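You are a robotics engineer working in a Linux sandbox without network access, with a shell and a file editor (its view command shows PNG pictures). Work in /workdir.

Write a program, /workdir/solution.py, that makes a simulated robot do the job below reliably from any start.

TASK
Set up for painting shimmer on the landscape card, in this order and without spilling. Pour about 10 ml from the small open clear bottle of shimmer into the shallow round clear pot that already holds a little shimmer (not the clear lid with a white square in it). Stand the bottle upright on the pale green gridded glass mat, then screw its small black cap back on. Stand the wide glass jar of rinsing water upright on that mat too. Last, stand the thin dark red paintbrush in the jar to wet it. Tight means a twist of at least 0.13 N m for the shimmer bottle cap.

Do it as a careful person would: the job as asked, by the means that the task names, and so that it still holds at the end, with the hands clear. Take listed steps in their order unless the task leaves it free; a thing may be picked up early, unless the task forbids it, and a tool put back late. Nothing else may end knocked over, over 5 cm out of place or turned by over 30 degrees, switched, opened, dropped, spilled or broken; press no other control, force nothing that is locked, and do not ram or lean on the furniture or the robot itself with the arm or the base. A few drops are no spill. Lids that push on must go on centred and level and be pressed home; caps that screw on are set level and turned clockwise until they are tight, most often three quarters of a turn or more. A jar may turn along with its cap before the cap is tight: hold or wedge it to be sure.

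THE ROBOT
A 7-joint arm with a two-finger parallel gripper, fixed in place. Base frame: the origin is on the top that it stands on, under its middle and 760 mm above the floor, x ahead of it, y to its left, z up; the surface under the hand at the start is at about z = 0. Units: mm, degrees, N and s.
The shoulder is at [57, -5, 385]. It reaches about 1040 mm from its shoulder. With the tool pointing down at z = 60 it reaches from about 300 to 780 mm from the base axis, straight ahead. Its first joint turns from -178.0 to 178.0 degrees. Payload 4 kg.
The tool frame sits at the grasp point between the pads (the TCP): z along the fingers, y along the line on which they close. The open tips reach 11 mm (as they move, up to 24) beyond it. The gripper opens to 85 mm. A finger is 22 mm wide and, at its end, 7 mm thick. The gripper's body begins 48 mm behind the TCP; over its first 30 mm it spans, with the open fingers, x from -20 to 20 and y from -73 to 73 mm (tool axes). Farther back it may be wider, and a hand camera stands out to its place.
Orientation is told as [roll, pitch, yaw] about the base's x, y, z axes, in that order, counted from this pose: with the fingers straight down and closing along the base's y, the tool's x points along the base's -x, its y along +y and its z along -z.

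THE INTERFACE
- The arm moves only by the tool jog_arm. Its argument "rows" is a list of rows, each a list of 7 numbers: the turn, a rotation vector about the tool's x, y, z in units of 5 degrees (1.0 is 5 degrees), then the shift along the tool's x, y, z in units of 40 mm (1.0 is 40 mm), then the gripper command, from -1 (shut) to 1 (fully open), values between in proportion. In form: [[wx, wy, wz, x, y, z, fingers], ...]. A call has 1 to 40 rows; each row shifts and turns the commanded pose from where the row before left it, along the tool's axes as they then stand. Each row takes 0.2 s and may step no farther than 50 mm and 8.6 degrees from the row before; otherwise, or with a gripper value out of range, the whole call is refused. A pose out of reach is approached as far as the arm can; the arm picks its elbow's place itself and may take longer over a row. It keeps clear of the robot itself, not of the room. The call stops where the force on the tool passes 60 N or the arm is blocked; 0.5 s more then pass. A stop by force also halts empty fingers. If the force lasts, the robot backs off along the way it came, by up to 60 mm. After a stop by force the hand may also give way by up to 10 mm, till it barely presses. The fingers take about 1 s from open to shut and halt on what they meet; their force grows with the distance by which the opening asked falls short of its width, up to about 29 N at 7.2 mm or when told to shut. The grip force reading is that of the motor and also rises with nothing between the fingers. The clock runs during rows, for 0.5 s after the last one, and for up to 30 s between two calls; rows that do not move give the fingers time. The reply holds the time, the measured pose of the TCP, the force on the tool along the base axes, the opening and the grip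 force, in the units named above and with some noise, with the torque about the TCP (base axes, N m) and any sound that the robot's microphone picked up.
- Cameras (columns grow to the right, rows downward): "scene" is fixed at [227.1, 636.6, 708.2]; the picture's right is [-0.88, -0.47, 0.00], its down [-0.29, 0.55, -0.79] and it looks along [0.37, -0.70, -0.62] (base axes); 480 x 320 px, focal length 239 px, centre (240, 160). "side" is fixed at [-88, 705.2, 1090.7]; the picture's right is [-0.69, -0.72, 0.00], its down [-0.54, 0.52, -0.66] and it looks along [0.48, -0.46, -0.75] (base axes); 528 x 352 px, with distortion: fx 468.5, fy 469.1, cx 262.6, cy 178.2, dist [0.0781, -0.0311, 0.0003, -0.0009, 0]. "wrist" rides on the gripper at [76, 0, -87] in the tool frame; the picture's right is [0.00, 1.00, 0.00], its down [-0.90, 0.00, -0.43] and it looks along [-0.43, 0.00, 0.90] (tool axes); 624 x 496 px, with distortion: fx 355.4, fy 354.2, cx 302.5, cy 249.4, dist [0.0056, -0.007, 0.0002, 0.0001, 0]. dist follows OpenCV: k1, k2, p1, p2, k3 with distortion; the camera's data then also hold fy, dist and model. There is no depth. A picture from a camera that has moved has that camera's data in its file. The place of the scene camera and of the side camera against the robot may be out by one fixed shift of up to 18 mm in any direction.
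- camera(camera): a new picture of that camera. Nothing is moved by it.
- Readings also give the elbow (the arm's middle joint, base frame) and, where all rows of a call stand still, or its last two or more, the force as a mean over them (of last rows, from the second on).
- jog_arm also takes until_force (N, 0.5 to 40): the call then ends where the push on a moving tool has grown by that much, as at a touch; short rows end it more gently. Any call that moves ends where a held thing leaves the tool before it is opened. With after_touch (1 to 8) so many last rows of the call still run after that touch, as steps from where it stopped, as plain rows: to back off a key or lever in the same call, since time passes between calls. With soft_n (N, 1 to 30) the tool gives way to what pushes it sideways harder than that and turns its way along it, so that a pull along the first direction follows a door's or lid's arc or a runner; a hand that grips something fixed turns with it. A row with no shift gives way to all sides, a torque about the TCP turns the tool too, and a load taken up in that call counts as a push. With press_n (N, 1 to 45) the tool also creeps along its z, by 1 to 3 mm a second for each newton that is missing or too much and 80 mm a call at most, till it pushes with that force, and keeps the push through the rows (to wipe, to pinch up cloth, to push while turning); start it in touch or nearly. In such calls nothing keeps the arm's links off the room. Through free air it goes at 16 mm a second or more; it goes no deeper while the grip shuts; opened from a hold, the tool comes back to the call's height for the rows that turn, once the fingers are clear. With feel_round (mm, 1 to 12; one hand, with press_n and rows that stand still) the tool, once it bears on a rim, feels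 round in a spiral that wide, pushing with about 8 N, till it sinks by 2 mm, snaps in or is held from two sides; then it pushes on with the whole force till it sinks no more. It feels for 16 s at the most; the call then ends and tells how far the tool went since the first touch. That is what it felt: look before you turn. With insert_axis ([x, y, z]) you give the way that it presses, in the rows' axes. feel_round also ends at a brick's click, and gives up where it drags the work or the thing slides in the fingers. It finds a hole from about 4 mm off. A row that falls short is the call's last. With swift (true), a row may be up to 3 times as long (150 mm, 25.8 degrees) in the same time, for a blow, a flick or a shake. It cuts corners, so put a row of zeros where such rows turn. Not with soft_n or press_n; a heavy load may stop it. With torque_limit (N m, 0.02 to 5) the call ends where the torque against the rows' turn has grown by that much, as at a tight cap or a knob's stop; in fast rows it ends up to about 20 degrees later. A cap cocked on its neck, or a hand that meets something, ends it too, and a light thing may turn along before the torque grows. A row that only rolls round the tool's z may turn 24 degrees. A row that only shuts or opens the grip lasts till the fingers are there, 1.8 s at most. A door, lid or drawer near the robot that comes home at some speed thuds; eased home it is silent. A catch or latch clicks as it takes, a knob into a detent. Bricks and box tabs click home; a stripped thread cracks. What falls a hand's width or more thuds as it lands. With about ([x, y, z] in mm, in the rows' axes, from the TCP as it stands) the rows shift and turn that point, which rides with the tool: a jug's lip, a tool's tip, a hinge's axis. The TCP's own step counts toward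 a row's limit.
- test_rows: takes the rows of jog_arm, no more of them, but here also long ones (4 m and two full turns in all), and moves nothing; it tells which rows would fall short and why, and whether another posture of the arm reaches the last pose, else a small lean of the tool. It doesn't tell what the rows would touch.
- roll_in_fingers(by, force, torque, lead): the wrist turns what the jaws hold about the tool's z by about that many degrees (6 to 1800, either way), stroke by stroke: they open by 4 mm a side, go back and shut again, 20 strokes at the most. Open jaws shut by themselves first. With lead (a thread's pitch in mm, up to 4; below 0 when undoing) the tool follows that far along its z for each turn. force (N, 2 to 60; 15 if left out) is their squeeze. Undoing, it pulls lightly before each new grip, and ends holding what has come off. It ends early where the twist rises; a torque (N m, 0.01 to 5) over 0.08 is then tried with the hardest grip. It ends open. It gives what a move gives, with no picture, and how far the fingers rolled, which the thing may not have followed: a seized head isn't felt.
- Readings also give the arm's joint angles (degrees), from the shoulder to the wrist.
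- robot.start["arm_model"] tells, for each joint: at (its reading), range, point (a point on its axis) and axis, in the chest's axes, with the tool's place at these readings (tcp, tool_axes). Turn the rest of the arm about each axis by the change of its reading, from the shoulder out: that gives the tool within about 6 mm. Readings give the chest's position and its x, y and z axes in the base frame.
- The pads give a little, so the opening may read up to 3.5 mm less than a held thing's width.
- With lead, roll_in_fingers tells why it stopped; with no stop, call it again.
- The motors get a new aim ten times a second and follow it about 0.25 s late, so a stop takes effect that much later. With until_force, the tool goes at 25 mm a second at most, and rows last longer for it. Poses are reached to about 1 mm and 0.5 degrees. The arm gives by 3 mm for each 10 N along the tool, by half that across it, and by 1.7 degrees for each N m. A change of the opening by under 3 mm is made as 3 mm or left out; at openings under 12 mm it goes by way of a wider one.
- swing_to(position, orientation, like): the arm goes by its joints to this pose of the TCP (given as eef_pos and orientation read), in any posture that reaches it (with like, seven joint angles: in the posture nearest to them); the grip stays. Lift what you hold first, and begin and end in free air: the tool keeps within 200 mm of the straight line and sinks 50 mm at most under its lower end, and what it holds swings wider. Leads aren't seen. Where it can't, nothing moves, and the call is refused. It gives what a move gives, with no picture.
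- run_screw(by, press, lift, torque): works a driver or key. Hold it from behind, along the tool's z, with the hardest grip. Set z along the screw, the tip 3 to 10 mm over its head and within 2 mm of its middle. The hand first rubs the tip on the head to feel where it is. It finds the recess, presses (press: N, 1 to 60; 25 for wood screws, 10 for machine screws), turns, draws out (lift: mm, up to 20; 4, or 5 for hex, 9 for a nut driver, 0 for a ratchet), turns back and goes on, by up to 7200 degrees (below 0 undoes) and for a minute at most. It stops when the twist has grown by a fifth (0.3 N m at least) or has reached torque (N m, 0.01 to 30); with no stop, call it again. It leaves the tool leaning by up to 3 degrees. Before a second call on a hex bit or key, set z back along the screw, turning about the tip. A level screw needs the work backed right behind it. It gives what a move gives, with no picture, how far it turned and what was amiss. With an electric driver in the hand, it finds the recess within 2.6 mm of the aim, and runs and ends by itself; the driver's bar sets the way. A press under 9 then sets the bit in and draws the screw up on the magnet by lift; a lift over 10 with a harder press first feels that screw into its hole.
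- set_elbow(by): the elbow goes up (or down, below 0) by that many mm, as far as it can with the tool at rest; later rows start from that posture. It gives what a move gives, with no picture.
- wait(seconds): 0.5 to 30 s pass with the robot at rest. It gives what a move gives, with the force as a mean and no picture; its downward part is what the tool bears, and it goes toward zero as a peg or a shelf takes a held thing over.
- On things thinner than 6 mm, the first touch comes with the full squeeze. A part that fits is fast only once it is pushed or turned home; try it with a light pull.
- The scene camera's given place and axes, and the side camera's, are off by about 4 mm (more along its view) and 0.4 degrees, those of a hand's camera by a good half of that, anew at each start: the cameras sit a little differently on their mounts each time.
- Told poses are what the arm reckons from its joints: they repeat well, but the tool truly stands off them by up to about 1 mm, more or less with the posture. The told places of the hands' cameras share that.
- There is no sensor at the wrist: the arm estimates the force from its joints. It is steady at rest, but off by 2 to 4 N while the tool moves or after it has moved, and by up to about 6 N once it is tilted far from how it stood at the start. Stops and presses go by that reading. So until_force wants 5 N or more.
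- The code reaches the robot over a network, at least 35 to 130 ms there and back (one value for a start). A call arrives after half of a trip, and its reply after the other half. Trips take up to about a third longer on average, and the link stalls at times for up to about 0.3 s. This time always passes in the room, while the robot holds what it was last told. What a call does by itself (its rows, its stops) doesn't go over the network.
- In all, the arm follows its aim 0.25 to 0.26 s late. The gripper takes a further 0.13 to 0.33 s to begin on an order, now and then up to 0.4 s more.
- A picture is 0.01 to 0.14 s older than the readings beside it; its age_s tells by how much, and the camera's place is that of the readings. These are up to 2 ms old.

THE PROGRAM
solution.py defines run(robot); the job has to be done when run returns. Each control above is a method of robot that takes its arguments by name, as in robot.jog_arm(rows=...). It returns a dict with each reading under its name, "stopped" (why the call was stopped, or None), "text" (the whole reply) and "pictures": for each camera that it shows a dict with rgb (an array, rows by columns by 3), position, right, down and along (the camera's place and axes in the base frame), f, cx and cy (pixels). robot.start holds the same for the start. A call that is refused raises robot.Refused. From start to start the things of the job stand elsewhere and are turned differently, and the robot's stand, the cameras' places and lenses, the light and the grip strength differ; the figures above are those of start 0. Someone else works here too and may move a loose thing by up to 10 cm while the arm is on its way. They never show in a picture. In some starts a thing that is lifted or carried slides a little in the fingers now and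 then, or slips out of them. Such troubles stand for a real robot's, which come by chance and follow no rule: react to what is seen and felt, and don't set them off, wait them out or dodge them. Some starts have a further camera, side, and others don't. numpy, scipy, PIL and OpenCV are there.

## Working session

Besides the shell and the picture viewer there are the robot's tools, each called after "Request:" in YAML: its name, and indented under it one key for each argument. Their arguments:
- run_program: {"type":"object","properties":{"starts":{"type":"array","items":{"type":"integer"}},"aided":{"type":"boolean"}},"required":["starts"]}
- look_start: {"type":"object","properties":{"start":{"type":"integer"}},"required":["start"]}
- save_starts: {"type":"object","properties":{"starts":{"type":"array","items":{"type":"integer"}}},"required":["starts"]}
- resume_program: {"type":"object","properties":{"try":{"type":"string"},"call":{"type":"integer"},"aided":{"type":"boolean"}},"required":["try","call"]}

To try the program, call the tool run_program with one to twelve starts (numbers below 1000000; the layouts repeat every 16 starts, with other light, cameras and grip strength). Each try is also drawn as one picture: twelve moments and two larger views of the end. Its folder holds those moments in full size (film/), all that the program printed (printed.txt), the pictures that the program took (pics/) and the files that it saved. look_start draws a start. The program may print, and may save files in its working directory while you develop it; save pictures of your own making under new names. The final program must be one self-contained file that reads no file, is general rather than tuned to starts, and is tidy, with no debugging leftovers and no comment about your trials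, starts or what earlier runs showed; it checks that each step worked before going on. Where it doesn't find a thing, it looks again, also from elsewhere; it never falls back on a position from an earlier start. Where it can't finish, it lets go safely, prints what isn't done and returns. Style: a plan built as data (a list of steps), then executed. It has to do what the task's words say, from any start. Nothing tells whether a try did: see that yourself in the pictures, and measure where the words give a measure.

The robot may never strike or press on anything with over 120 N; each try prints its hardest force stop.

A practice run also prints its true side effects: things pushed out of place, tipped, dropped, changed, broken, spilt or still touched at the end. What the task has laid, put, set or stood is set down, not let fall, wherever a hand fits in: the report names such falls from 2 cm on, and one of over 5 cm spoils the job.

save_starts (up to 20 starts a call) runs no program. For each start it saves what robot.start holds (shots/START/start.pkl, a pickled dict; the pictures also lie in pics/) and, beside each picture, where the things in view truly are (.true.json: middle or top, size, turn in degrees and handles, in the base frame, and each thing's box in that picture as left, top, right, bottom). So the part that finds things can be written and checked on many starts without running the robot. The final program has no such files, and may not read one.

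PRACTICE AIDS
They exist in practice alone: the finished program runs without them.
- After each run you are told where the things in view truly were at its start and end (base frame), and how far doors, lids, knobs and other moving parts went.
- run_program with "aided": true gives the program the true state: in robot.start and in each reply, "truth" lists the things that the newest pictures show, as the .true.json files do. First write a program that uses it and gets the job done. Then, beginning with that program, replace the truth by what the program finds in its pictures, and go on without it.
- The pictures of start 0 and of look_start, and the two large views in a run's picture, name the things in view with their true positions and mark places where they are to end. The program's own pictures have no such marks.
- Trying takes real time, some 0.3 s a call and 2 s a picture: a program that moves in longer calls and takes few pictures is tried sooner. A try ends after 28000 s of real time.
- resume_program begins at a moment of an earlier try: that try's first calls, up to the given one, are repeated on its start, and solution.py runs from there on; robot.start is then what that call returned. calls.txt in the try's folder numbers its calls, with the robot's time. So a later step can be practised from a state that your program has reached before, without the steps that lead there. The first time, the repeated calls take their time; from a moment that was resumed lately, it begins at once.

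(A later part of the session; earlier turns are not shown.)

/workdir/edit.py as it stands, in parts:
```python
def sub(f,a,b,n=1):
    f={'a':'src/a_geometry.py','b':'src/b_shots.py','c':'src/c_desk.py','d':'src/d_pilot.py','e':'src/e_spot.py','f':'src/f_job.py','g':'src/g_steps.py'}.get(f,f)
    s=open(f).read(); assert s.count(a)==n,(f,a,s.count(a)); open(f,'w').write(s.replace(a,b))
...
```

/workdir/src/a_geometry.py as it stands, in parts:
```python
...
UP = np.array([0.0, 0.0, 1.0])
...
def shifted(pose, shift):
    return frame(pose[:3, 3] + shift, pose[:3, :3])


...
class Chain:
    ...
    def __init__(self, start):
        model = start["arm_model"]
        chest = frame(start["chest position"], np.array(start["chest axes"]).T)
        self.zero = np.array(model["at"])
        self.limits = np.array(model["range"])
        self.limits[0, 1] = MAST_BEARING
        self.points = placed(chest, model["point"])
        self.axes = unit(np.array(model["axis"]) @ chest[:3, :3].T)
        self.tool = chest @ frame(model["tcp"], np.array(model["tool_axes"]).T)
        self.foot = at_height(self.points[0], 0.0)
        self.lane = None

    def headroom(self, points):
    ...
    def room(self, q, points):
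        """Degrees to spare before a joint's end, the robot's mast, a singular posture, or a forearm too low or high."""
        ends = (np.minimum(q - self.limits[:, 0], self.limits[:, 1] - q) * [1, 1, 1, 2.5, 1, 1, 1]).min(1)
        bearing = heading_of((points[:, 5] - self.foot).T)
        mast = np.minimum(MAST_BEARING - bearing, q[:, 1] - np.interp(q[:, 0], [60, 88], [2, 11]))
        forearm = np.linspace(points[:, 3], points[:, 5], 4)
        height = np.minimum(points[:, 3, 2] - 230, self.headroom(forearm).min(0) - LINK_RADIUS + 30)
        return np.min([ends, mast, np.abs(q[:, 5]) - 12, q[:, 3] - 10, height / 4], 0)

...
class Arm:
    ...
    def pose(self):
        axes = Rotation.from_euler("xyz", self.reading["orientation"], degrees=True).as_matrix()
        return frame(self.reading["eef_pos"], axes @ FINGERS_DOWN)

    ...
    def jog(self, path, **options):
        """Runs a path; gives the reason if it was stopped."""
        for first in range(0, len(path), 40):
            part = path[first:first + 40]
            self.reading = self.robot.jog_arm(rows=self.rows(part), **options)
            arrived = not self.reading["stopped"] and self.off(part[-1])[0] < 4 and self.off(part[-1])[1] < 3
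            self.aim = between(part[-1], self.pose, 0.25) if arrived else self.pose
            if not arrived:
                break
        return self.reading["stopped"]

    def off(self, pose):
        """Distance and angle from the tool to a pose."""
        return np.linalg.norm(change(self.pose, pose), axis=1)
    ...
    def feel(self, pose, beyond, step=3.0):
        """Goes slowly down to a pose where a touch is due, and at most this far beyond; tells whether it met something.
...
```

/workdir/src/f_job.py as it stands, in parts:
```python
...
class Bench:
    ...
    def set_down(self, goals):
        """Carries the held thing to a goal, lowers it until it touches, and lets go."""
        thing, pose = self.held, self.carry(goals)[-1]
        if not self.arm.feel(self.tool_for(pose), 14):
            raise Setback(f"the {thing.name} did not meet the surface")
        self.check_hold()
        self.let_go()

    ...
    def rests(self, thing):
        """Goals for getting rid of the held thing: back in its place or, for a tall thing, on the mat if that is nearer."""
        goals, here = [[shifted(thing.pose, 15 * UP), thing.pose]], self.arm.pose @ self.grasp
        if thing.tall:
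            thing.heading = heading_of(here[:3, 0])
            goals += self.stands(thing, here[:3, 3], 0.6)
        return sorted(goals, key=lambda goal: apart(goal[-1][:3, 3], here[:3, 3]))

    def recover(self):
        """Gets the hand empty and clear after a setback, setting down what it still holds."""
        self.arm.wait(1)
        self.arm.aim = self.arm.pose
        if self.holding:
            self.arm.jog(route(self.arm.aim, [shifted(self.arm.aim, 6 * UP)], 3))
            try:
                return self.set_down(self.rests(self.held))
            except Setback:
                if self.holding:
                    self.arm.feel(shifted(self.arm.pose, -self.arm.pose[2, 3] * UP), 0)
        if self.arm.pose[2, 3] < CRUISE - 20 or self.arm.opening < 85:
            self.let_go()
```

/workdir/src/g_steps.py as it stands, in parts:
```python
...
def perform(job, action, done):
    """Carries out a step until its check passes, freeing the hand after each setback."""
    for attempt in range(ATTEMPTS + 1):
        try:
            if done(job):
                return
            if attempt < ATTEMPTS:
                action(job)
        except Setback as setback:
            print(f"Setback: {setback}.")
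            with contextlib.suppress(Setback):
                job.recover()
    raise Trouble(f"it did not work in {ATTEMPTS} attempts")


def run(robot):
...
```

```bash
cd /workdir && ls runs/035_start11010; sed -n 195,235p runs/035_start11010/calls.txt | cut -c1-330
```

```text
calls.txt
film
film.png
pics
printed.txt
solution.py
195 419.3 s jog_arm
196 420.1 s jog_arm
197 420.2 s camera
198 424.1 s jog_arm
199 426.4 s jog_arm
200 429.0 s jog_arm
201 430.4 s jog_arm
202 431.9 s jog_arm
203 433.7 s jog_arm
204 435.3 s jog_arm
205 435.5 s test_rows
206 440.1 s jog_arm
207 441.7 s wait
208 441.9 s test_rows
209 443.5 s jog_arm
210 445.2 s wait
211 445.3 s test_rows
212 446.5 s jog_arm
213 448.1 s wait
214 448.3 s test_rows
215 449.6 s jog_arm
216 451.2 s wait
217 451.3 s test_rows
218 452.6 s jog_arm
219 454.2 s wait
220 454.3 s test_rows
221 455.7 s jog_arm
222 457.3 s wait
223 457.4 s test_rows
224 458.8 s jog_arm
225 458.9 s camera
226 461.6 s jog_arm
227 468.9 s swing_to
228 469.1 s test_rows
229 470.9 s jog_arm
230 471.0 s camera
```

```bash
cd /workdir && cat runs/035_start11010/printed.txt; ls runs/041_start11010; cat aided.py; cat tmp/stub.py; grep -n "def viewing_poses" -A14 src/*.py
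```

```text
Done: look over the desk.
Done: pour about 10 ml of shimmer into the pot.
Done: stand the bottle on the mat.
Done: set the cap on the bottle.
Done: screw the cap tight.
Done: stand the jar on the mat.
Setback: the arm did not get through (stopped in row 20: the arm was blocked (arm near the robot's body); the commanded pose is now the measured one).
Setback: the arm did not get through (stopped in row 5: the arm was blocked (forearm on the robot's body); the commanded pose is now the measured one).
Setback: the arm did not get through (stopped in row 3: the arm was blocked (forearm on the robot's body); the commanded pose is now the measured one).
Setback: the arm did not get through (stopped in row 3: the arm was blocked (forearm on the robot's body); the commanded pose is now the measured one).
Setback: the arm did not get through (stopped in row 3: the arm was blocked (forearm on the robot's body); the commanded pose is now the measured one).
Setback: the arm did not get through (stopped in row 3: the arm was blocked (forearm on the robot's body); the commanded pose is now the measured one).
Done: stand the brush in the jar.
005_wrist.pkl
008_wrist.pkl
011_wrist.pkl
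014_wrist.pkl
017_wrist.pkl
020_wrist.pkl
025_wrist.pkl
028_wrist.pkl
031_wrist.pkl
034_wrist.pkl
037_wrist.pkl
040_wrist.pkl
043_wrist.pkl
048_wrist.pkl
053_wrist.pkl
058_wrist.pkl
059_wrist.pkl
061_wrist.pkl
076_wrist.pkl
081_wrist.pkl
084_wrist.pkl
089_wrist.pkl
100_wrist.pkl
103_wrist.pkl
107_wrist.pkl
112_wrist.pkl
121_wrist.pkl
134_wrist.pkl
136_wrist.pkl
145_wrist.pkl
150_wrist.pkl
153_wrist.pkl
156_wrist.pkl
159_wrist.pkl
172_wrist.pkl
175_wrist.pkl
180_wrist.pkl
194_wrist.pkl
197_wrist.pkl
200_wrist.pkl
205_wrist.pkl
217_wrist.pkl
227_wrist.pkl
230_wrist.pkl
calls.txt
film
film.png
log.txt
pics
printed.txt
solution.py
state_pour.pkl
state_screw_cap.pkl
state_seat_cap.pkl
state_setback165.pkl
state_stand_bottle.pkl
state_stand_jar.pkl
state_survey.pkl
state_wet_brush.pkl
trace.txt
"development harness: the real program, with logging; truth (if given) is only printed"
from dev import *
import traceback
NAMES={'shimmer bottle':'shimmer bottle','cap':'shimmer bottle cap','shimmer pot':'clear shimmer pot','rinsing jar':'rinsing jar','red paintbrush':'fine red paintbrush'}
class Aided(Job):
    tag='s'
    def shoot(self):
        self.robot.tag=self.tag+':'+sys._getframe(1).f_code.co_name.replace('<listcomp>','view'); shot=super().shoot()
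        t=self.held and self.robot.now.get(NAMES[self.held.name])
        if t:
            P=self.arm.pose@self.grasp
            c=placed(P,[0,0,getattr(self.held,'height',0)/2]); print('  HELD',self.held.name,((t['centre']-c)@self.arm.pose[:3,:3]).round(1),t['tilt'],round(np.degrees(np.arccos(min(1,P[2,2])))))
        b,c=self.robot.now.get('shimmer bottle'),self.robot.now.get('shimmer bottle cap')
        if b and c and self.tag in('screw_cap',): print('  YAW',b['yaw'],(b['yaw']-c['yaw'])%360)
        return shot
    def note(self,*a): print('  NOTE',*[round(float(x),2) if isinstance(x,float) else x for x in a])
    def find(self,thing):
        old=self.tag; self.tag=old+'/'+thing.name.split()[-1]
        try: return super().find(thing)
        finally: self.tag=old
    def spot(self,thing,shots,around,reach):
        DEBUG.clear(); ok=super().spot(thing,shots,around,reach); t=self.robot.truth.get(NAMES[thing.name])
        sc=sorted([round(float(d[0]*d[1]),2) for d in DEBUG],reverse=True)[:2] if isinstance(thing,Round) else ''
        print('  SPOT',thing.name.split()[-1],reach,'ok' if ok else 'MISS',sc,(thing.foot-t['centre'])[:2].round(1) if t and thing.foot is not None else '')
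        return ok
    def plan_grip(self,thing,*a):
        t0=time.time(); r=super().plan_grip(thing,*a); print('  PLAN',thing.name,round(time.time()-t0),'s'); return r
    def recover(self):
        traceback.print_exc(file=open('trace.txt','a')); dump(self,f'state_setback{self.robot.n}.pkl'); return super().recover()
def dump(J,name):
    r=J.robot; J.robot=J.arm.robot=None
    try: pickle.dump((J.__dict__,r.truth,r.n),open(name,'wb'))
    finally: J.robot=J.arm.robot=r
def restore(path,robot=None,cls=None):
    cls=cls or Aided; d,T,n=pickle.load(open(path,'rb')); J=cls.__new__(cls); J.__dict__.update(d)
    if robot is not None:
        robot.truth={**T,**robot.truth}; robot.n=n; robot.last=J.arm.reading
    J.robot=J.arm.robot=robot; J.T=T
    return J
class Tee:
    def __init__(s,f): s.f=f; s.keep=[]
    def write(s,x):
        s.f.write(x)
        if x.startswith('Setback'): s.keep.append(x[:110])
    def flush(s): pass
def go(robot,cls=Aided,only=None):
    r=Spy(robot); out=sys.stdout; sys.stdout=tee=Tee(open('log.txt','w',buffering=1)); log=tee.keep
    J=cls(r)
    for label,step,done in PLAN[:only]:
        J.tag={'survey':'s'}.get(step.__name__,step.__name__); t0=time.time()
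        try: perform(J,step,done)
        except Exception as e:
            traceback.print_exc(file=open('trace.txt','a')); log.append(f'FAILED {label} #{r.n} {e!r}'); dump(J,'state_failed.pkl'); break
        log.append(f'{step.__name__} #{r.n} {time.time()-t0:.0f}s'); dump(J,f'state_{step.__name__}.pkl')
    print('; '.join(log)); sys.stdout=out; print('; '.join(log))
import sys
sys.path.insert(0,'/workdir')
from aided import *
def run(robot): go(robot)
src/b_shots.py:116:def viewing_poses(target, azimuth, slant, distance):
src/b_shots.py-117-    """The two hand poses that show the target, clear of the fingers, from this far off along this line of sight."""
src/b_shots.py-118-    eye = target - distance * (along(azimuth) * np.sin(np.radians(slant)) - UP * np.cos(np.radians(slant)))
src/b_shots.py-119-    poses = [hand_pose(eye, azimuth + 180, LENS_TILT / 2 - slant), hand_pose(eye, azimuth, LENS_TILT / 2 + slant)]
src/b_shots.py-120-    return [pose @ frame(-LENS) for pose in poses]
src/b_shots.py-121-
src/b_shots.py-122-
src/b_shots.py-123-def feature_crossings(shots):
src/b_shots.py-124-    """A function of the camera mount's correction: by how much the sight lines to matched features miss each other."""
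src/b_shots.py-125-    sift = cv2.SIFT_create(1200, contrastThreshold=0.02, enable_precise_upscale=True)
src/b_shots.py-126-    sights, looks = [], []
src/b_shots.py-127-    for shot in shots:
src/b_shots.py-128-        features, look = sift.detectAndCompute(cv2.cvtColor(shot.rgb, cv2.COLOR_RGB2GRAY), shot.clear)
src/b_shots.py-129-        sights.append([shot.sight(feature.pt) for feature in features])
src/b_shots.py-130-        looks.append(look)
```

```bash
cd /workdir && cat runs/041_start11010/log.txt | cut -c1-260 | head -60; tail -12 runs/041_start11010/trace.txt | cut -c1-300
```

```text
#1 jog_arm  10 t 3.8 [336.6, 260.2, 250.0] [0.0, 0.0, 0.1] F [-2.1, 0.4, 1.5] M [-0.06, -0.43, 0.15] gap 85.0 0.1 q [44, 21, 2, 113, -1, 46, 138]
#2 swing_to  0 t 9.2 [359.7, 232.0, 252.4] [-0.1, -7.3, -66.7] F [-3.6, 1.0, 0.7] M [-0.33, -0.57, 0.38] gap 85.0 0.0 q [18, 27, -34, 110, 26, 54, 46]
#4 jog_arm  5 t 11.7 [366.4, 350.7, 305.0] [-0.1, -7.3, -66.7] F [-1.9, -0.5, -2.1] M [0.06, -0.39, 0.24] gap 85.0 0.0 q [32, 33, -34, 87, 25, 71, 42]
#5 camera wrist s:views
#7 jog_arm  16 t 15.8 [387.0, 306.2, 211.2] [0.0, -2.3, 43.0] F [-0.7, 0.0, -0.9] M [-0.09, -0.24, 0.42] gap 85.0 0.1 q [7, 46, -60, 104, 49, 57, 137]
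#8 camera wrist s:views
#10 jog_arm  12 t 19.1 [522.4, 235.1, 266.6] [0.2, 32.8, -26.7] F [-2.2, 0.6, 2.9] M [-0.26, -0.47, 0.12] gap 85.0 0.1 q [-4, 62, -51, 56, 15, 93, 118]
#11 camera wrist s:views
#13 jog_arm  22 t 24.4 [134.0, 312.8, 364.4] [-0.1, -15.1, 178.2] F [-0.4, -0.2, 0.5] M [0.11, -0.09, 0.06] gap 85.0 0.0 q [37, 11, -31, 106, -9, 70, -66]
#14 camera wrist s:views
#16 jog_arm  8 t 26.9 [214.2, 488.5, 363.9] [0.0, -15.3, 133.3] F [-2.0, -1.2, 1.9] M [-0.06, -0.38, 0.03] gap 85.0 0.0 q [52, 27, -19, 83, -6, 65, -113]
#17 camera wrist s:views
#19 jog_arm  8 t 29.5 [393.7, 555.5, 364.0] [-0.2, -15.1, 88.1] F [-2.7, -0.4, -0.6] M [0.11, -0.43, -0.03] gap 85.0 0.1 q [53, 40, -4, 59, -6, 69, -146]
#20 camera wrist s:views
#21 jog_arm  8 t 32.0 [340.3, 339.9, 260.5] [-0.3, -15.3, 88.2] F [-2.3, -0.2, 0.2] M [-0.02, -0.2, -0.11] gap 85.0 0.1 q [37, 22, -8, 113, -13, 36, -126]
#22 swing_to  0 t 39.1 [397.6, 315.7, 261.0] [-0.1, -15.5, 43.2] F [-2.5, -1.7, -1.3] M [0.37, -0.19, 0.12] gap 85.0 0.1 q [6, 31, -52, 111, -136, -40, -40]
#24 jog_arm  8 t 41.5 [567.4, 477.6, 364.3] [0.1, -15.2, 43.3] F [-1.9, -0.4, -0.4] M [-0.09, -0.35, 0.14] gap 85.0 0.0 q [27, 53, -50, 46, -138, -78, -18]
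#25 camera wrist s:views
#27 jog_arm  8 t 44.1 [636.1, 296.7, 364.3] [0.2, -15.2, -2.1] F [-2.0, -0.1, -1.1] M [-0.01, -0.19, 0.15] gap 85.0 0.0 q [14, 45, -41, 58, -141, -76, -52]
#28 camera wrist s:views
#30 jog_arm  8 t 46.6 [556.2, 122.1, 365.5] [0.2, -15.2, -46.8] F [-1.9, -1.2, -1.0] M [0.11, -0.18, 0.24] gap 85.0 0.1 q [2, 29, -32, 83, -149, -71, -87]
#31 camera wrist s:views
#33 jog_arm  8 t 49.1 [376.9, 53.9, 365.6] [0.2, -15.3, -91.8] F [-1.5, 0.0, 0.0] M [-0.07, -0.18, 0.02] gap 85.0 0.0 q [2, 10, -25, 106, -161, -73, -125]
#34 camera wrist s:views
  SPOT bottle 600 ok [1.09, 0.53] [0.8 2.1]
  SPOT cap 600 ok [0.83, 0.22] [1.5 1.1]
  SPOT pot 600 ok [0.93, 0.29] [-0.2  0.9]
  SPOT jar 600 ok [0.89, 0.29] [-0.2  1.9]
  SPOT paintbrush 600 ok  [0.4 0.5]
#36 jog_arm  17 t 62.5 [547.3, 581.3, 167.9] [-0.2, -25.1, 4.6] F [-3.4, -0.8, 0.4] M [-0.01, -0.44, 0.17] gap 85.0 0.1 q [47, 69, -35, 46, -120, -65, -78]
#37 camera wrist pour/bottle:close_views
#39 jog_arm  15 t 66.6 [606.5, 538.5, 168.1] [0.5, -25.5, 104.3] F [-2.4, -0.5, 1.8] M [-0.06, -0.18, 0.0] gap 85.0 0.0 q [25, 85, -85, 26, -117, -78, 55]
#40 camera wrist pour/bottle:close_views
  SPOT bottle 30 ok [1.08] [0.8 1.6]
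  NOTE level 43.01 poured 0.0
#42 jog_arm  17 t 72.0 [305.0, 436.9, 196.3] [0.0, -5.7, -6.8] F [-1.0, -1.1, -2.3] M [0.23, -0.11, 0.06] gap 85.0 0.0 q [41, 44, -37, 94, -141, -54, -102]
#43 camera wrist pour/pot:close_views
  SPOT pot 30 ok [1.01, 0.14] [0.5 1.6]
  PLAN shimmer bottle 4 s
#44 jog_arm  6 t 78.1 [367.6, 256.4, 251.2] [0.0, -5.7, -6.7] F [-1.5, -1.2, -0.8] M [0.07, -0.21, 0.12] gap 85.0 0.1 q [11, 28, -44, 111, -147, -49, -80]
#45 swing_to  0 t 89.7 [473.0, 474.3, 382.7] [-0.6, 55.1, -123.0] F [0.0, -0.9, 1.0] M [0.06, 0.19, 0.13] gap 85.0 0.0 q [61, 22, 24, 113, 67, -22, -62]
#47 jog_arm  9 t 92.2 [556.3, 521.7, 77.1] [0.1, 55.1, -122.5] F [-1.7, -1.6, 0.6] M [0.04, -0.1, -0.25] gap 85.0 0.1 q [59, 70, 29, 98, 30, -50, -39]
#48 camera wrist pour:reach_for
  SPOT bottle 8 ok [1.11] [0.5 1.9]
#49 jog_arm  1 t 93.8 [555.9, 521.3, 76.4] [0.1, 54.9, -122.5] F [-2.8, -1.3, 1.5] M [-0.04, -0.19, -0.24] gap 65.1 0.1 q [59, 70, 29, 98, 30, -50, -39] mean force: [-2.78, -1.33, 1.46]
#50 jog_arm  2 t 95.0 [581.4, 563.6, 41.8] [0.0, 54.9, -122.5] F [-1.8, -0.5, 0.5] M [-0.07, -0.12, -0.22] gap 65.1 0.0 q [58, 76, 27, 86, 29, -43, -41]
#51 jog_arm {'until_force': 10} 6 t 96.8 [592.6, 581.3, 27.3] [0.1, 54.9, -122.5] F [-2.9, -1.3, 1.4] M [-0.04, -0.09, -0.22] gap 65.1 0.0 q [58, 78, 27, 80, 30, -40, -43]
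#52 jog_arm  1 t 98.5 [592.4, 581.2, 27.4] [0.1, 54.9, -122.5] F [-3.0, -1.5, 1.6] M [-0.05, -0.08, -0.22] gap 36.3 43.4 q [58, 78, 27, 80, 30, -40, -43] mean force: [-2.86, -1.32, 1.53]
#53 camera wrist pour:pour
  HELD shimmer bottle [-1.1  0.4 -1.5] 0 0
#55 jog_arm  5 t 101.1 [592.6, 580.9, 57.5] [0.1, 54.9, -122.5] F [-1.6, 0.0, -0.8] M [-0.04, -0.16, -0.28] gap 36.3 43.6 q [58, 74, 27, 82, 33, -40, -45]
#56 jog_arm  34 t 108.6 [302.9, 346.5, 58.9] [0.3, 54.6, -88.6] F [-0.4, -0.2, -0.7] M [0.15, 0.2, -0.09] gap 36.3 44.2 q [47, 77, 32, 135, 58, -96, 7]
#57 jog_arm  1 t 109.4 [303.4, 346.7, 59.0] [0.3, 54.6, -88.5] F [-0.4, -0.2, -0.5] M [0.13, 0.2, -0.08] gap 36.3 43.5 q [47, 77, 32, 135, 58, -96, 7]
#58 camera wrist pour:bring
  HELD shimmer bottle [-0.8 -0.4 -1.8] 0 0
  NOTE bring shimmer pot 1.07
#59 camera wrist pour:check_grip
  HELD shimmer bottle [-0.8 -0.4 -1.8] 0 0
  NOTE neck (array([0., 0., 0.]), np.float32(0.6028076), np.float32(0.45510808))
#60 jog_arm  15 t 113.7 [301.5, 381.3, 55.9] [0.4, 5.0, -88.6] F [-1.6, 0.3, -0.1] M [-0.1, -0.35, 0.04] gap 36.3 43.9 q [84, 57, 43, 112, 108, -40, -82]
  File "/workdir/src/g_steps.py", line 251, in stand_jar
    self.set_down(self.stands(jar, jar.foot))
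    ~~~~~~~~~~~~~^^^^^^^^^^^^^^^^^^^^^^^^^^^^
  File "/workdir/src/f_job.py", line 313, in set_down
    thing, pose = self.held, self.carry(goals)[-1]
                             ~~~~~~~~~~^^^^^^^
  File "/workdir/src/f_job.py", line 264, in carry
    self.check_hold()
    ~~~~~~~~~~~~~~~^^
  File "/workdir/src/f_job.py", line 243, in check_hold
    raise Setback(f"the {self.held.name} is not in the fingers")
dev.Setback: the rinsing jar is not in the fingers
```

```bash
cd /workdir && grep -n "^#1[56][0-9] " runs/041_start11010/log.txt | cut -c1-220 | sed -n 8,22p; echo ....; tail -22 runs/041_start11010/log.txt | cut -c1-260; grep -h "blocked" runs/0[23]*/log.txt runs/04*/log.txt | cut -c1-330 | tail -20
```

```text
173:#160 jog_arm  1 t 357.8 [305.6, 612.2, 123.0] [0.1, 35.2, -90.5] F [-1.6, -0.5, 0.6] M [0.08, 0.01, -0.12] gap 85.0 0.0 q [23, 90, -87, 95, -70, -57, 145] mean force: [-1.61, -0.54, 0.57]
174:#161 jog_arm  2 t 358.9 [307.4, 645.9, 72.4] [0.0, 34.9, -90.5] F [-1.3, -0.7, 1.0] M [0.04, -0.12, 0.03] gap 85.0 0.0 q [28, 95, -84, 87, -67, -53, 148]
175:#162 jog_arm {'until_force': 10} 5 t 360.5 [307.3, 659.3, 53.2] [0.0, 35.0, -90.5] F [-0.7, -3.0, 2.8] M [-0.05, -0.17, 0.12] gap 85.0 0.0 q [29, 97, -83, 84, -67, -51, 148]
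176:#163 jog_arm  1 t 362.4 [307.4, 659.0, 53.1] [0.0, 35.0, -90.5] F [-0.6, -3.1, 3.0] M [-0.05, -0.14, 0.12] gap 69.4 42.8 q [29, 97, -83, 84, -67, -51, 148] mean force: [-0.58, -3.02, 2.95]
177:#165 jog_arm  9 t 366.9 [308.0, 659.4, 105.2] [0.0, 35.0, -90.5] F [-1.3, 0.6, -4.5] M [-0.03, -0.11, -0.18] gap 65.9 42.8 q [29, 92, -86, 85, -71, -54, 150]
179:#166 wait {'seconds': 1} 0 t 368.6 [307.9, 659.4, 105.2] [0.0, 35.0, -90.5] F [-1.3, 0.5, -4.4] M [-0.05, -0.12, -0.17] gap 65.9 43.1 q [29, 92, -86, 85, -71, -54, 150] mean force: [-1.3, 0.57, -4.45]
180:#167 jog_arm  1 t 370.3 [307.9, 659.1, 106.2] [0.0, 35.0, -90.5] F [-2.7, -0.8, -0.5] M [0.18, -0.35, -0.3] gap 85.0 0.0 q [29, 92, -86, 85, -71, -54, 150] mean force: [-1.99, -0.07, -2.46]
181:#168 jog_arm  6 t 372.2 [307.7, 609.8, 176.2] [0.1, 35.0, -90.5] F [-1.7, -0.8, -0.4] M [0.03, -0.18, -0.24] gap 85.0 0.1 q [23, 86, -90, 94, -76, -60, 147]
182:#169 jog_arm  1 t 373.1 [307.5, 610.2, 176.2] [0.0, 35.0, -90.5] F [-1.8, -0.8, -1.4] M [0.17, -0.19, -0.23] gap 85.0 0.1 q [23, 86, -90, 94, -76, -60, 147] mean force: [-1.89, -0.85, -1.43]
....
#210 jog_arm  2 t 481.4 [345.1, 161.4, 29.2] [0.0, 0.1, 170.0] F [-1.2, -0.8, 3.1] M [0.11, -0.2, 0.14] gap 22.2 0.1 q [53, 55, 33, 130, -91, 26, 48]
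#211 jog_arm  1 t 483.2 [345.2, 161.5, 29.3] [-0.1, 0.1, 170.0] F [-1.4, -1.7, 3.7] M [0.19, -0.22, 0.06] gap 4.3 40.0 q [53, 55, 33, 130, -91, 27, 48] mean force: [-1.55, -1.26, 3.69]
#213 jog_arm  4 t 485.1 [345.0, 161.1, 46.2] [-0.1, 0.1, 170.0] F [-1.3, -0.5, -1.3] M [0.09, -0.2, 0.06] gap 4.3 40.9 q [54, 52, 34, 130, -85, 27, 43]
#214 jog_arm  40 t 493.7 [489.2, 322.1, 122.8] [-0.3, 0.0, -77.1] F [-3.3, -0.6, 0.7] M [0.06, -0.48, 0.2] gap 4.3 40.3 q [54, 52, 31, 87, -32, 50, 91]
#215 jog_arm  3 t 494.9 [512.3, 347.8, 122.4] [-0.3, 0.0, -77.1] F [-0.5, -1.0, 2.0] M [0.05, -0.1, 0.17] gap 4.3 40.4 q [54, 56, 32, 79, -33, 55, 89]
#216 jog_arm  1 t 495.8 [512.1, 347.8, 122.6] [-0.2, 0.0, -77.1] F [-0.7, -1.0, 2.1] M [0.04, -0.11, 0.17] gap 4.3 40.2 q [54, 56, 32, 79, -33, 54, 89]
#217 camera wrist wet_brush:bring
  HELD red paintbrush [ 0.6 -0.4  0.9] 1 0
  NOTE bring rinsing jar 1.05
#218 jog_arm  16 t 499.9 [500.0, 405.4, 229.1] [-0.7, 76.2, -77.9] F [-1.7, -2.0, 0.4] M [0.02, -0.07, -0.48] gap 4.3 39.9 q [6, 63, -10, 90, -77, 71, 150]
#219 jog_arm  8 t 502.2 [499.4, 406.8, 154.6] [-0.8, 76.1, -77.9] F [1.1, -0.6, 2.7] M [-0.39, -0.03, 0.16] gap 4.3 40.2 q [7, 72, -10, 86, -78, 70, 156]
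#220 jog_arm  10 t 504.9 [494.0, 432.4, 127.5] [0.4, 63.2, -76.6] F [0.3, -2.4, 4.3] M [-0.39, -0.23, 0.11] gap 4.3 40.3 q [14, 67, -7, 88, -78, 59, 151]
#221 jog_arm  1 t 506.2 [493.9, 432.4, 127.4] [0.4, 63.2, -76.6] F [0.0, -1.4, 3.6] M [-0.34, -0.22, 0.11] gap 21.8 0.0 q [14, 67, -7, 88, -78, 59, 151] mean force: [0.11, -1.64, 3.75]
#222 jog_arm  1 t 507.4 [493.9, 432.4, 127.4] [0.4, 63.2, -76.6] F [0.0, -1.4, 3.5] M [-0.34, -0.21, 0.11] gap 30.0 0.1 q [14, 67, -7, 88, -78, 59, 151] mean force: [0.01, -1.41, 3.56]
#223 jog_arm  6 t 509.3 [511.5, 358.1, 165.9] [0.4, 63.2, -76.6] F [-1.1, -0.4, 0.0] M [0.04, 0.13, -0.11] gap 30.0 0.0 q [8, 62, -3, 90, -72, 66, 149]
#224 jog_arm  1 t 511.4 [511.3, 358.1, 165.8] [0.4, 63.2, -76.6] F [-1.3, -0.4, -0.1] M [0.04, 0.12, -0.13] gap 85.0 0.1 q [8, 62, -3, 90, -72, 66, 149] mean force: [-1.32, -0.34, -0.06]
#226 jog_arm  16 t 515.5 [402.0, 418.3, 253.9] [-0.1, -25.3, -6.8] F [-0.9, -0.4, -0.3] M [0.04, 0.03, 0.09] gap 85.0 0.1 q [88, 38, 38, 95, 1, 42, 114]
#227 camera wrist wet_brush:close_views
#229 jog_arm  16 t 519.8 [508.2, 223.0, 186.1] [0.1, 50.7, -86.9] F [-2.2, 0.7, 1.2] M [-0.24, -0.12, -0.34] gap 85.0 0.1 q [2, 49, 6, 104, -69, 62, 150]
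#230 camera wrist wet_brush:close_views
  SPOT jar 30 ok [0.81, 0.15] [0.7 1.6]
survey #34 45s; pour #81 109s; stand_bottle #81 0s; seat_cap #108 57s; screw_cap #150 95s; Setback: the rinsing jar is not in the fingers.; stand_jar #197 252s; wet_brush #230 63s
#71 swing_to  0 t 188.2 [201.8, 410.9, 271.5] [-21.8, 21.1, -149.2] F [-0.7, -0.4, -1.0] M [0.41, -0.08, -0.24] gap 85.2 0.0 q [84, 14, 20, 131, 120, -13, -154] stops so far: 1 stopped: the arm was blocked (arm near the robot's body); the commanded pose is now the measured one
#9 jog_arm  8 t 16.2 [42.9, 332.5, 365.4] [0.2, -15.3, -164.3] F [-0.9, -0.4, 0.1] M [0.11, -0.19, -0.02] gap 85.2 0.0 q [91, 10, 13, 105, -16, 73, -56] stops so far: 1 stopped in row 2: the arm was blocked (arm near the robot's body); the commanded pose is now the measured one
Setback: the arm did not get through (stopped in row 2: the arm was blocked (arm near the robot's body); the commanded pose is now the measured one).
Setback: the arm did not get through (stopped in row 2: the arm was blocked (arm near the robot's body); the c; survey #32 79s; pour #69 158s; stand_bottle #69 0s; seat_cap #88 36s; screw_cap #126 71s; stand_jar #148 85s; wet_brush #175 44s
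#190 jog_arm {'press_n': 12} 31 t 421.4 [191.2, 428.1, 94.0] [0.0, 0.2, -55.6] F [0.7, 0.4, 1.0] M [-0.06, 0.32, 0.02] gap 25.5 44.4 q [110, 62, 62, 108, 112, -57, -71] stops so far: 1 stopped in row 25: the arm was blocked (arm near the robot's body); the commanded pose is now the measured one
#155 jog_arm {'press_n': 12} 31 t 350.6 [184.9, 433.4, 94.0] [-0.1, 0.0, -60.3] F [1.2, -0.3, 1.2] M [-0.03, 0.26, 0.08] gap 25.2 45.0 q [110, 61, 60, 107, 114, -56, -78] stops so far: 1 stopped in row 26: the arm was blocked (arm near the robot's body); the commanded pose is now the measured one
#115 jog_arm {'press_n': 12} 31 t 245.5 [181.7, 438.2, 94.2] [0.0, 0.0, -42.7] F [1.2, -0.6, 1.1] M [0.04, 0.21, -0.13] gap 25.2 32.3 q [110, 61, 59, 106, 115, -56, -62] stops so far: 1 stopped in row 24: the arm was blocked (arm near the robot's body); the commanded pose is now the measured one
```

```bash
cd /workdir && cat runs/041_start11010/printed.txt; sed -n 170,200p runs/041_start11010/log.txt | cut -c1-200; cat src/e_spot.py | sed -n 1,110p
```

```text
survey #34 45s; pour #81 109s; stand_bottle #81 0s; seat_cap #108 57s; screw_cap #150 95s; Setback: the rinsing jar is not in the fingers.; stand_jar #197 252s; wet_brush #230 63s
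#158 jog_arm  22 t 356.9 [305.7, 612.6, 122.9] [0.1, 35.2, -90.5] F [-0.7, -2.1, 0.4] M [0.26, -0.12, -0.02] gap 85.0 0.1 q [23, 91, -87, 94, -70, -56, 145]
#159 camera wrist stand_jar:reach_for
  SPOT jar 8 ok [1.08] [0.5 1.6]
#160 jog_arm  1 t 357.8 [305.6, 612.2, 123.0] [0.1, 35.2, -90.5] F [-1.6, -0.5, 0.6] M [0.08, 0.01, -0.12] gap 85.0 0.0 q [23, 90, -87, 95, -70, -57, 145] mean force: [-1.61, -0.54, 0.57]
#161 jog_arm  2 t 358.9 [307.4, 645.9, 72.4] [0.0, 34.9, -90.5] F [-1.3, -0.7, 1.0] M [0.04, -0.12, 0.03] gap 85.0 0.0 q [28, 95, -84, 87, -67, -53, 148]
#162 jog_arm {'until_force': 10} 5 t 360.5 [307.3, 659.3, 53.2] [0.0, 35.0, -90.5] F [-0.7, -3.0, 2.8] M [-0.05, -0.17, 0.12] gap 85.0 0.0 q [29, 97, -83, 84, -67, -51, 148]
#163 jog_arm  1 t 362.4 [307.4, 659.0, 53.1] [0.0, 35.0, -90.5] F [-0.6, -3.1, 3.0] M [-0.05, -0.14, 0.12] gap 69.4 42.8 q [29, 97, -83, 84, -67, -51, 148] mean force: [-0.58, -3.02, 2.95]
#165 jog_arm  9 t 366.9 [308.0, 659.4, 105.2] [0.0, 35.0, -90.5] F [-1.3, 0.6, -4.5] M [-0.03, -0.11, -0.18] gap 65.9 42.8 q [29, 92, -86, 85, -71, -54, 150]
Setback: the rinsing jar is not in the fingers.
#166 wait {'seconds': 1} 0 t 368.6 [307.9, 659.4, 105.2] [0.0, 35.0, -90.5] F [-1.3, 0.5, -4.4] M [-0.05, -0.12, -0.17] gap 65.9 43.1 q [29, 92, -86, 85, -71, -54, 150] mean force: [-1.3, 0.57, -4.45]
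#167 jog_arm  1 t 370.3 [307.9, 659.1, 106.2] [0.0, 35.0, -90.5] F [-2.7, -0.8, -0.5] M [0.18, -0.35, -0.3] gap 85.0 0.0 q [29, 92, -86, 85, -71, -54, 150] mean force: [-1.99, -0.07, -2.46]
#168 jog_arm  6 t 372.2 [307.7, 609.8, 176.2] [0.1, 35.0, -90.5] F [-1.7, -0.8, -0.4] M [0.03, -0.18, -0.24] gap 85.0 0.1 q [23, 86, -90, 94, -76, -60, 147]
#169 jog_arm  1 t 373.1 [307.5, 610.2, 176.2] [0.0, 35.0, -90.5] F [-1.8, -0.8, -1.4] M [0.17, -0.19, -0.23] gap 85.0 0.1 q [23, 86, -90, 94, -76, -60, 147] mean force: [-1.89, -0.85, -1.43]
#171 jog_arm  9 t 375.9 [224.2, 553.9, 118.2] [-0.3, 50.5, -128.5] F [-0.2, -0.1, 1.3] M [0.06, 0.15, 0.12] gap 85.0 0.1 q [42, 96, -78, 120, -32, -101, 70]
#172 camera wrist stand_jar/jar:close_views
#174 jog_arm  19 t 380.6 [336.3, 620.5, 186.1] [0.1, -25.1, 126.6] F [0.2, -0.7, -0.7] M [-0.11, 0.01, 0.04] gap 85.0 0.0 q [36, 98, -123, 61, -80, -94, 34]
#175 camera wrist stand_jar/jar:close_views
  SPOT jar 30 ok [0.59, 0.16] [-0.1  1.8]
  PLAN rinsing jar 62 s
#176 jog_arm  9 t 413.3 [258.1, 364.3, 279.6] [0.1, -25.2, 126.4] F [-1.1, 0.8, 1.0] M [-0.29, -0.09, 0.04] gap 85.0 0.1 q [7, 90, -125, 112, -106, -97, 3]
#177 swing_to  0 t 423.9 [338.9, 437.5, 306.1] [0.1, 35.0, -90.5] F [-1.9, -0.4, 0.1] M [-0.05, -0.1, -0.25] gap 85.0 0.0 q [-5, 59, -91, 111, 72, 47, -20]
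#179 jog_arm  8 t 426.4 [307.0, 611.2, 122.3] [0.1, 35.1, -90.5] F [-1.4, -0.3, 1.8] M [-0.29, -0.1, -0.18] gap 85.0 0.0 q [26, 76, -68, 94, 101, 37, -41]
#180 camera wrist stand_jar:reach_for
  SPOT jar 8 ok [1.08] [0.9 0.5]
#181 jog_arm  1 t 427.4 [307.4, 611.3, 122.7] [0.1, 35.1, -90.5] F [-1.4, -0.3, 1.8] M [-0.29, -0.1, -0.18] gap 85.0 0.1 q [26, 76, -68, 94, 101, 37, -41] mean force: [-1.34, -0.22, 1.78]
#182 jog_arm  2 t 428.4 [309.0, 645.6, 72.9] [-0.1, 34.8, -90.6] F [-0.1, 0.2, 1.6] M [-0.36, 0.01, -0.08] gap 85.0 0.0 q [30, 82, -66, 87, 103, 36, -39]
#183 jog_arm {'until_force': 10} 5 t 430.0 [308.3, 660.0, 52.6] [-0.1, 34.9, -90.6] F [-0.4, -1.7, 0.7] M [0.23, -0.02, 0.02] gap 85.0 0.0 q [32, 84, -64, 83, 104, 35, -38]
#184 jog_arm  1 t 431.9 [308.6, 659.8, 53.0] [0.0, 34.9, -90.6] F [0.0, -1.5, 1.3] M [0.17, 0.03, 0.07] gap 69.0 43.0 q [32, 84, -64, 83, 104, 35, -38] mean force: [-0.1, -1.52, 1.1]
#186 jog_arm  6 t 435.2 [309.0, 659.4, 83.3] [0.0, 34.9, -90.6] F [-1.3, 0.6, -2.1] M [-0.1, -0.15, -0.25] gap 69.0 43.7 q [32, 81, -66, 84, 100, 36, -36]
#187 jog_arm  34 t 442.6 [496.5, 405.9, 104.1] [-0.1, 34.9, -90.6] F [-1.7, 0.0, -0.7] M [-0.32, -0.03, 0.04] gap 69.0 43.1 q [-7, 79, -68, 96, 74, 33, 9] mean force: [-1.65, 0.1, -0.96]
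#188 jog_arm {'until_force': 6} 21 t 446.9 [497.2, 405.5, 57.9] [0.0, 34.8, -90.6] F [-2.1, -1.0, -1.3] M [0.08, -0.11, -0.29] gap 69.0 43.0 q [-6, 82, -64, 95, 79, 29, 8] stopped in row 18: the force
# ---------------------------------------------------------------- telling the things in pictures
#
# The desk and the mat are both green, and the things of the job are not. An edge of a round thing is
# (radius, height, from, to, sign): an arc on either hand, in degrees from the side that faces the camera
# (90 is the outline's flank), across which the picture gets greener outwards (sign 1) or inwards (-1).


def flanks(radius, low, high):
    return [(radius, z, 88, 88, 1) for z in np.arange(low, high, 2.5)]


@dataclass
class Looks:
    """How a round thing shows in pictures; `least` is the weakest match that counts as a find.

    `face` is the inner radius, outer radius and height of a ring whose tone is the desk's plus `tone`, give or take `spread`.
    """
    edges: tuple
    face: tuple
    tone: tuple
    spread: tuple
    least: float


BOTTLE = Looks(((18.3, 0, 0, 85, 1), (18.6, 42, 95, 130, 1), *flanks(18.8, 2, 45)),
               (0, 10, 24), (0.9, -0.15, -0.03), (0.7, 0.06, 0.09), 0.62)
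CAP = Looks(((13.2, 13, 90, 180, 1), (13.0, 4, 0, 90, 1)), (0, 8, 14), (-0.25, -0.16, -0.07), (0.5, 0.07, 0.08), 0.55)
POT = Looks(((33.0, 3, 0, 90, 1), (31.6, 16, 90, 180, 1)), (24, 31, 10), (0.7, -0.12, 0.02), (0.5, 0.035, 0.04), 0.45)
JAR = Looks(((32.8, 72, 90, 180, 1), (33.6, 66, 0, 90, 1), (29.3, 71, 0, 180, -1), (34.7, 2, 0, 85, 1)),
            (0, 20, 35), (0.35, -0.09, -0.02), (1.5, 0.1, 0.1), 0.38)


def contour(edges, eye):
    """Points on the edges as seen from an eye in the thing's frame, and the directions in which they get greener.

    Points of the left and the right side alternate.
    """
    points, normals = [], []
    for radius, z, first, last, sign in edges:
        flank = np.degrees(np.arccos(min(1.0, radius / np.hypot(*eye[:2]))))
        first, last = np.interp([first, last], [0, 90, 180], [0, flank, 180])
        count = 1 + int(radius * np.radians(last - first) / 2.5)
        arc = first + (last - first) * (np.arange(count) + 0.5) / count
        outward = along(heading_of(eye) + np.outer(arc, [1, -1]).ravel())
        points.append(radius * outward + z * UP)
        normals.append(sign * outward)
    return np.concatenate(points), np.concatenate(normals)


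def edge_steps(shot, edges, pose, shifts, width):
    """How clearly a picture shows each edge point (about 1 at best) for each shift of the pose, and which are in view."""
    points, normals = contour(edges, placed(np.linalg.inv(pose), shot.eye))
    image = blurred(shot.tones, max(0.7, 0.5 * width * shot.focal[0] / np.linalg.norm(shot.eye - pose[:3, 3])))
    (inner, _), (outer, seen) = (shot.sample(placed(pose, points + side * width * normals) + shifts[:, None], image)
                                 for side in (-1, 1))
    brighter, greener, _ = np.moveaxis(outer - inner, 2, 0)
    on_mat = pose[2, 3] > MAT_TOP / 2
    step = greener / 0.04 + np.maximum(brighter, 0) / 0.25 if on_mat else greener / 0.07
    return seen * (np.tanh(step) + 0.25 * np.tanh(np.abs(brighter) / 0.3)), seen


def fit_edges(shots, edges, pose, axes, reach):
    """The pose, shifted along two axes by up to `reach`, that suits the pictures best; and how well both sides do."""
    shots = [shot for shot in shots if shot.sample(placed(pose, contour(edges, np.ones(3) * 99)[0])[None])[1].mean() > 0.2]
    if not shots:
        return pose, 0.0
    for half, cell, width in ((reach, 1.5, 1.6), (2.0, 0.25, 0.8)):
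        shifts = lattice((0, 0), half, cell)[..., :2].reshape(-1, 2) @ axes
        steps, seen = (np.hstack(parts) for parts in zip(*(edge_steps(shot, edges, pose, shifts, width) for shot in shots)))
        pose = shifted(pose, shifts[(steps.sum(1) / (seen.sum(1) + 10)).argmax()])
    total, count = 0.0, 0
    for shot in shots:
        steps, seen = (part.reshape(-1, 2) for part in edge_steps(shot, edges, pose, np.zeros((1, 3)), 1.6))
        total, count = total + steps[seen.all(1)].sum(0).min(), count + seen.all(1).sum()
    return pose, total / max(count, 0.5 * len(steps))


def arc_map(shots, edges, grid, cell):
    """How nearly the pictures show the arcs of a round thing that stands at each point of a grid."""
    total, weight = np.zeros((2, *grid.shape[:2]), np.float32)
    arcs = [edge for edge in edges if edge[3] > edge[2]]
    for shot, (radius, z, first, last, sign) in itertools.product(shots, arcs):
        green, seen = shot.sample(grid + z * UP, blurred(shot.tones[..., 1], 1.0))
        slope = sign * np.dstack(np.gradient(blurred(green, 0.8))[::-1])
        slope *= seen[..., None] / (np.linalg.norm(slope, axis=2, keepdims=True) + 0.012)
        facing = np.degrees(np.arccos(np.clip((unit(slope + 1e-9) * unit((shot.eye - grid)[..., :2] + 1e-9)).sum(2), -1, 1)))
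        slope[(facing < first - 10) | (facing > last + 10)] = 0
        offsets = lattice((0, 0), radius + cell, cell)[..., :2] + 1e-9
        ring = np.maximum(1 - np.abs(np.linalg.norm(offsets, axis=2) - radius) / cell, 0)
        total += sum(cv2.filter2D(slope[..., k], -1, ring * unit(offsets)[..., k]) for k in (0, 1))
        weight += cv2.filter2D(seen.astype(np.float32), -1, ring) * (last - first) / 180
    whole = sum(radius * (last - first) for radius, _, first, last, _ in arcs) * np.pi / 90 / cell
    return total / (weight + 0.5 * whole)


def tone_map(shots, looks, desk_tone, grid, cell):
    """How nearly the best picture shows the tone of a thing that stands at each point of a grid: 0 to 1."""
    inner, outer, z = looks.face
    radii = apart(lattice((0, 0), outer, cell), (0, 0))
    likeness, face = np.zeros(grid.shape[:2]), ((radii >= inner) & (radii <= outer)).astype(np.float32)
    for shot in shots:
        tones, seen = shot.sample(grid + z * UP, blurred(shot.tones, 1.0))
        count = cv2.filter2D(seen.astype(np.float32), -1, face)
        tones = cv2.filter2D(tones * seen[..., None], -1, face) / np.maximum(count, 1)[..., None]
        unlike = (((tones - desk_tone - looks.tone) / looks.spread) ** 2).sum(2)
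        likeness = np.maximum(likeness, np.exp(-unlike / 2) * (count > face.sum() / 2))
    return likeness


def find_round(shots, looks, desk, around, reach):
```

```bash
cd /workdir && for s in 2012 5039; do cat runs/035_start$s/printed.txt; done; grep -h -B4 -A4 "jar is not in the fingers" runs/0[23]*/log.txt | cut -c1-200 | head -80
```

```text
Done: look over the desk.
Done: pour about 10 ml of shimmer into the pot.
Done: stand the bottle on the mat.
Done: set the cap on the bottle.
Done: screw the cap tight.
Setback: the rinsing jar is not in the fingers.
Done: stand the jar on the mat.
Done: stand the brush in the jar.
Done: look over the desk.
Done: pour about 10 ml of shimmer into the pot.
Done: stand the bottle on the mat.
Done: set the cap on the bottle.
Done: screw the cap tight.
Setback: the arm did not get through (stopped in row 18: the held thing left the tool; the commanded pose is now the measured one).
Done: stand the jar on the mat.
Done: stand the brush in the jar.
```

```bash
cd /workdir && cat edit.py && cp -r src old/src_041 && python - <<'EOF'
from edit import *
sub('a','''        self.lane = None
''','''        self.lane, self.blocks = None, []
''')
sub('a','''        """Degrees to spare before a joint's end, the robot's mast, a singular posture, or a forearm too low or high."""''',
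'''        """Degrees to spare before a joint's end, the mast, a singular or blocked posture, or a forearm too low or high."""''')
sub('a','''        return np.min([ends, mast, np.abs(q[:, 5]) - 12, q[:, 3] - 10, height / 4], 0)''',
'''        blocks = (np.abs(q - block)[:, :4].max(1) - 4 for block in self.blocks)
        return np.min([ends, mast, np.abs(q[:, 5]) - 12, q[:, 3] - 10, height / 4, *blocks], 0)''')
sub('a','''            if not arrived:
                break
        return self.reading["stopped"]
''','''            if not arrived:
                break
        if "blocked" in (self.reading["stopped"] or ""):
            self.chain.blocks.append(self.joints)
        return self.reading["stopped"]
''')
sub('f','''            try:
                return self.set_down(self.rests(self.held))
            except Setback:
                if self.holding:
                    self.arm.feel(shifted(self.arm.pose, -self.arm.pose[2, 3] * UP), 0)
''','''            with contextlib.suppress(Setback):
                return self.set_down(self.rests(self.held))
        if self.held is not None and self.arm.gap > 2:
            self.arm.feel(shifted(self.arm.pose, -self.arm.pose[2, 3] * UP), 0)
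''')
EOF
sed -n 1,60p dev.py
```

```text
def sub(f,a,b,n=1):
    f={'a':'src/a_geometry.py','b':'src/b_shots.py','c':'src/c_desk.py','d':'src/d_pilot.py','e':'src/e_spot.py','f':'src/f_job.py','g':'src/g_steps.py'}.get(f,f)
    s=open(f).read(); assert s.count(a)==n,(f,a,s.count(a)); open(f,'w').write(s.replace(a,b))
def cut(f,a,b,new):
    "replaces from a up to (not including) b"
    f={'a':'src/a_geometry.py','b':'src/b_shots.py','c':'src/c_desk.py','d':'src/d_pilot.py','e':'src/e_spot.py','f':'src/f_job.py','g':'src/g_steps.py'}.get(f,f)
    s=open(f).read(); assert s.count(a)==1,(f,a,s.count(a)); i=s.index(a); j=s.index(b,i+1) if b else len(s); open(f,'w').write(s[:i]+new+s[j:])
"development helpers: loads src parts, logs calls, saves pictures"
import glob,pickle,time,sys,os
for _f in sorted(glob.glob('/workdir/src/*.py')): exec(compile(open(_f).read(),_f,'exec'),globals())
class Spy:
    def __init__(s,robot,verbose=True):
        s._r=robot; s.start=robot.start; s.Refused=robot.Refused; s.n=0; s.last=robot.start; s.verbose=verbose; s.tag=''; s.truth={}
        s.note(robot.start)
    def note(s,l):
        s.now={t['name']:t for t in l.get('truth') or []}; s.truth.update(s.now)
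    def __getattr__(s,name):
        def f(**k):
            try: l=getattr(s._r,name)(**k)
            except s.Refused as e: print('  REFUSED',name,np.round(k.get('like',[])),str(e)[:200]); raise
            s.n+=1; s.note(l)
            if name=='camera':
                c=k['camera']; pic=dict(l['pictures'][c]); pic.pop('rgb')
                pickle.dump(dict(pic=pic,reading={a:b for a,b in s.last.items() if a in('eef_pos','orientation','finger_gap','time','joint angles')},truth=l.get('truth'),tag=s.tag),open(f'{s.n:03d}_{c}.pkl','wb'))
                if s.verbose: print(f'#{s.n} camera {c} {s.tag}')
            elif 'eef_pos' in l:
                s.last=l
                extra=[x for x in l['text'].split('\n') if not x.startswith(('time','eef','orient','wrist_f','moment','finger_gap','grip_f','joint','elbow','chest'))]
                if s.verbose: print(f'#{s.n}',name,{a:b for a,b in k.items() if a not in('rows','position','orientation','like')} or '',len(k.get('rows',[])),'t',l['time'],l['eef_pos'],l['orientation'],'F',l['wrist_force'],'M',l['moment'],'gap',l['finger_gap'],l['grip_force'],'q',[round(x) for x in l['joint angles']],*extra)
            elif s.verbose and 'in reach' not in l['text'][:24]: print(f'#{s.n}',name,l['text'][:300])
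            return l
        return f
    def pic(s,tag,cam='wrist'):
        s.tag=tag; l=s.camera(camera=cam); s.tag=''; return l
    def at(s,name):
        t=s.truth[name]; return np.array([*t['centre'][:2],t['foot_top_z'][0]],float)
    def show(s,*names):
        for n in names:
            t=s.truth.get(n); print('   TRUTH',n,t and (t['centre'],t['yaw'],t['tilt'],t['foot_top_z'],{k:v for k,v in t.items() if k not in('name','centre','size','yaw','tilt','foot_top_z')}))
def loadrun(d,cam='wrist'):
    out=[]
    pngs=sorted(glob.glob(f'{d}/pics/*_{cam}.png'),key=lambda f:int(os.path.basename(f).split('_')[0]))
    pk=sorted(glob.glob(f'{d}/*_{cam}.pkl')); pngs=pngs[len(pngs)-len(pk):]
    for f,png in zip(pk,pngs):
        x=pickle.load(open(f,'rb')); x['n']=int(os.path.basename(f).split('_')[0])
        x['pic']['rgb']=cv2.imread(png)[...,::-1].copy()
        r=x['reading']; x['pose']=frame(r['eef_pos'],Rotation.from_euler('xyz',r['orientation'],degrees=True).as_matrix()@FINGERS_DOWN)
        x['T']={t['name']:t for t in x['truth'] or []}
        out.append(x)
    return out

def sheet(d,tags,cols=3,z=1.0,crop=None,cam='wrist',out='/workdir/tmp/m.png',gam=1.0):
    from mont import mont
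    if os.path.exists(out): os.remove(out)
    L=loadrun(d,cam); ims=[]
    for t in tags:
        for x in L:
            if x['tag']==t or x['n']==t:
                i=x['pic']['rgb'][...,::-1]
                if crop: i=i[crop[1]:crop[3],crop[0]:crop[2]]
                i=cv2.resize((255*(i/255.)**gam).astype(np.uint8),None,fx=z,fy=z,interpolation=cv2.INTER_CUBIC if z>=1 else cv2.INTER_AREA)
                cv2.putText(i,f"{x['n']} {x['tag']}",(4,14),0,.5,(0,255,255)); ims.append(i)
    mont(ims,out,cols)
def crops(d,tags,name,half=45,out='/workdir/tmp/m.png',cols=4,px=440,gam=0.8,dz=0,show=True):
    "crops round a true thing, scaled alike"
    from cam0 import View as V
    from mont import mont
```

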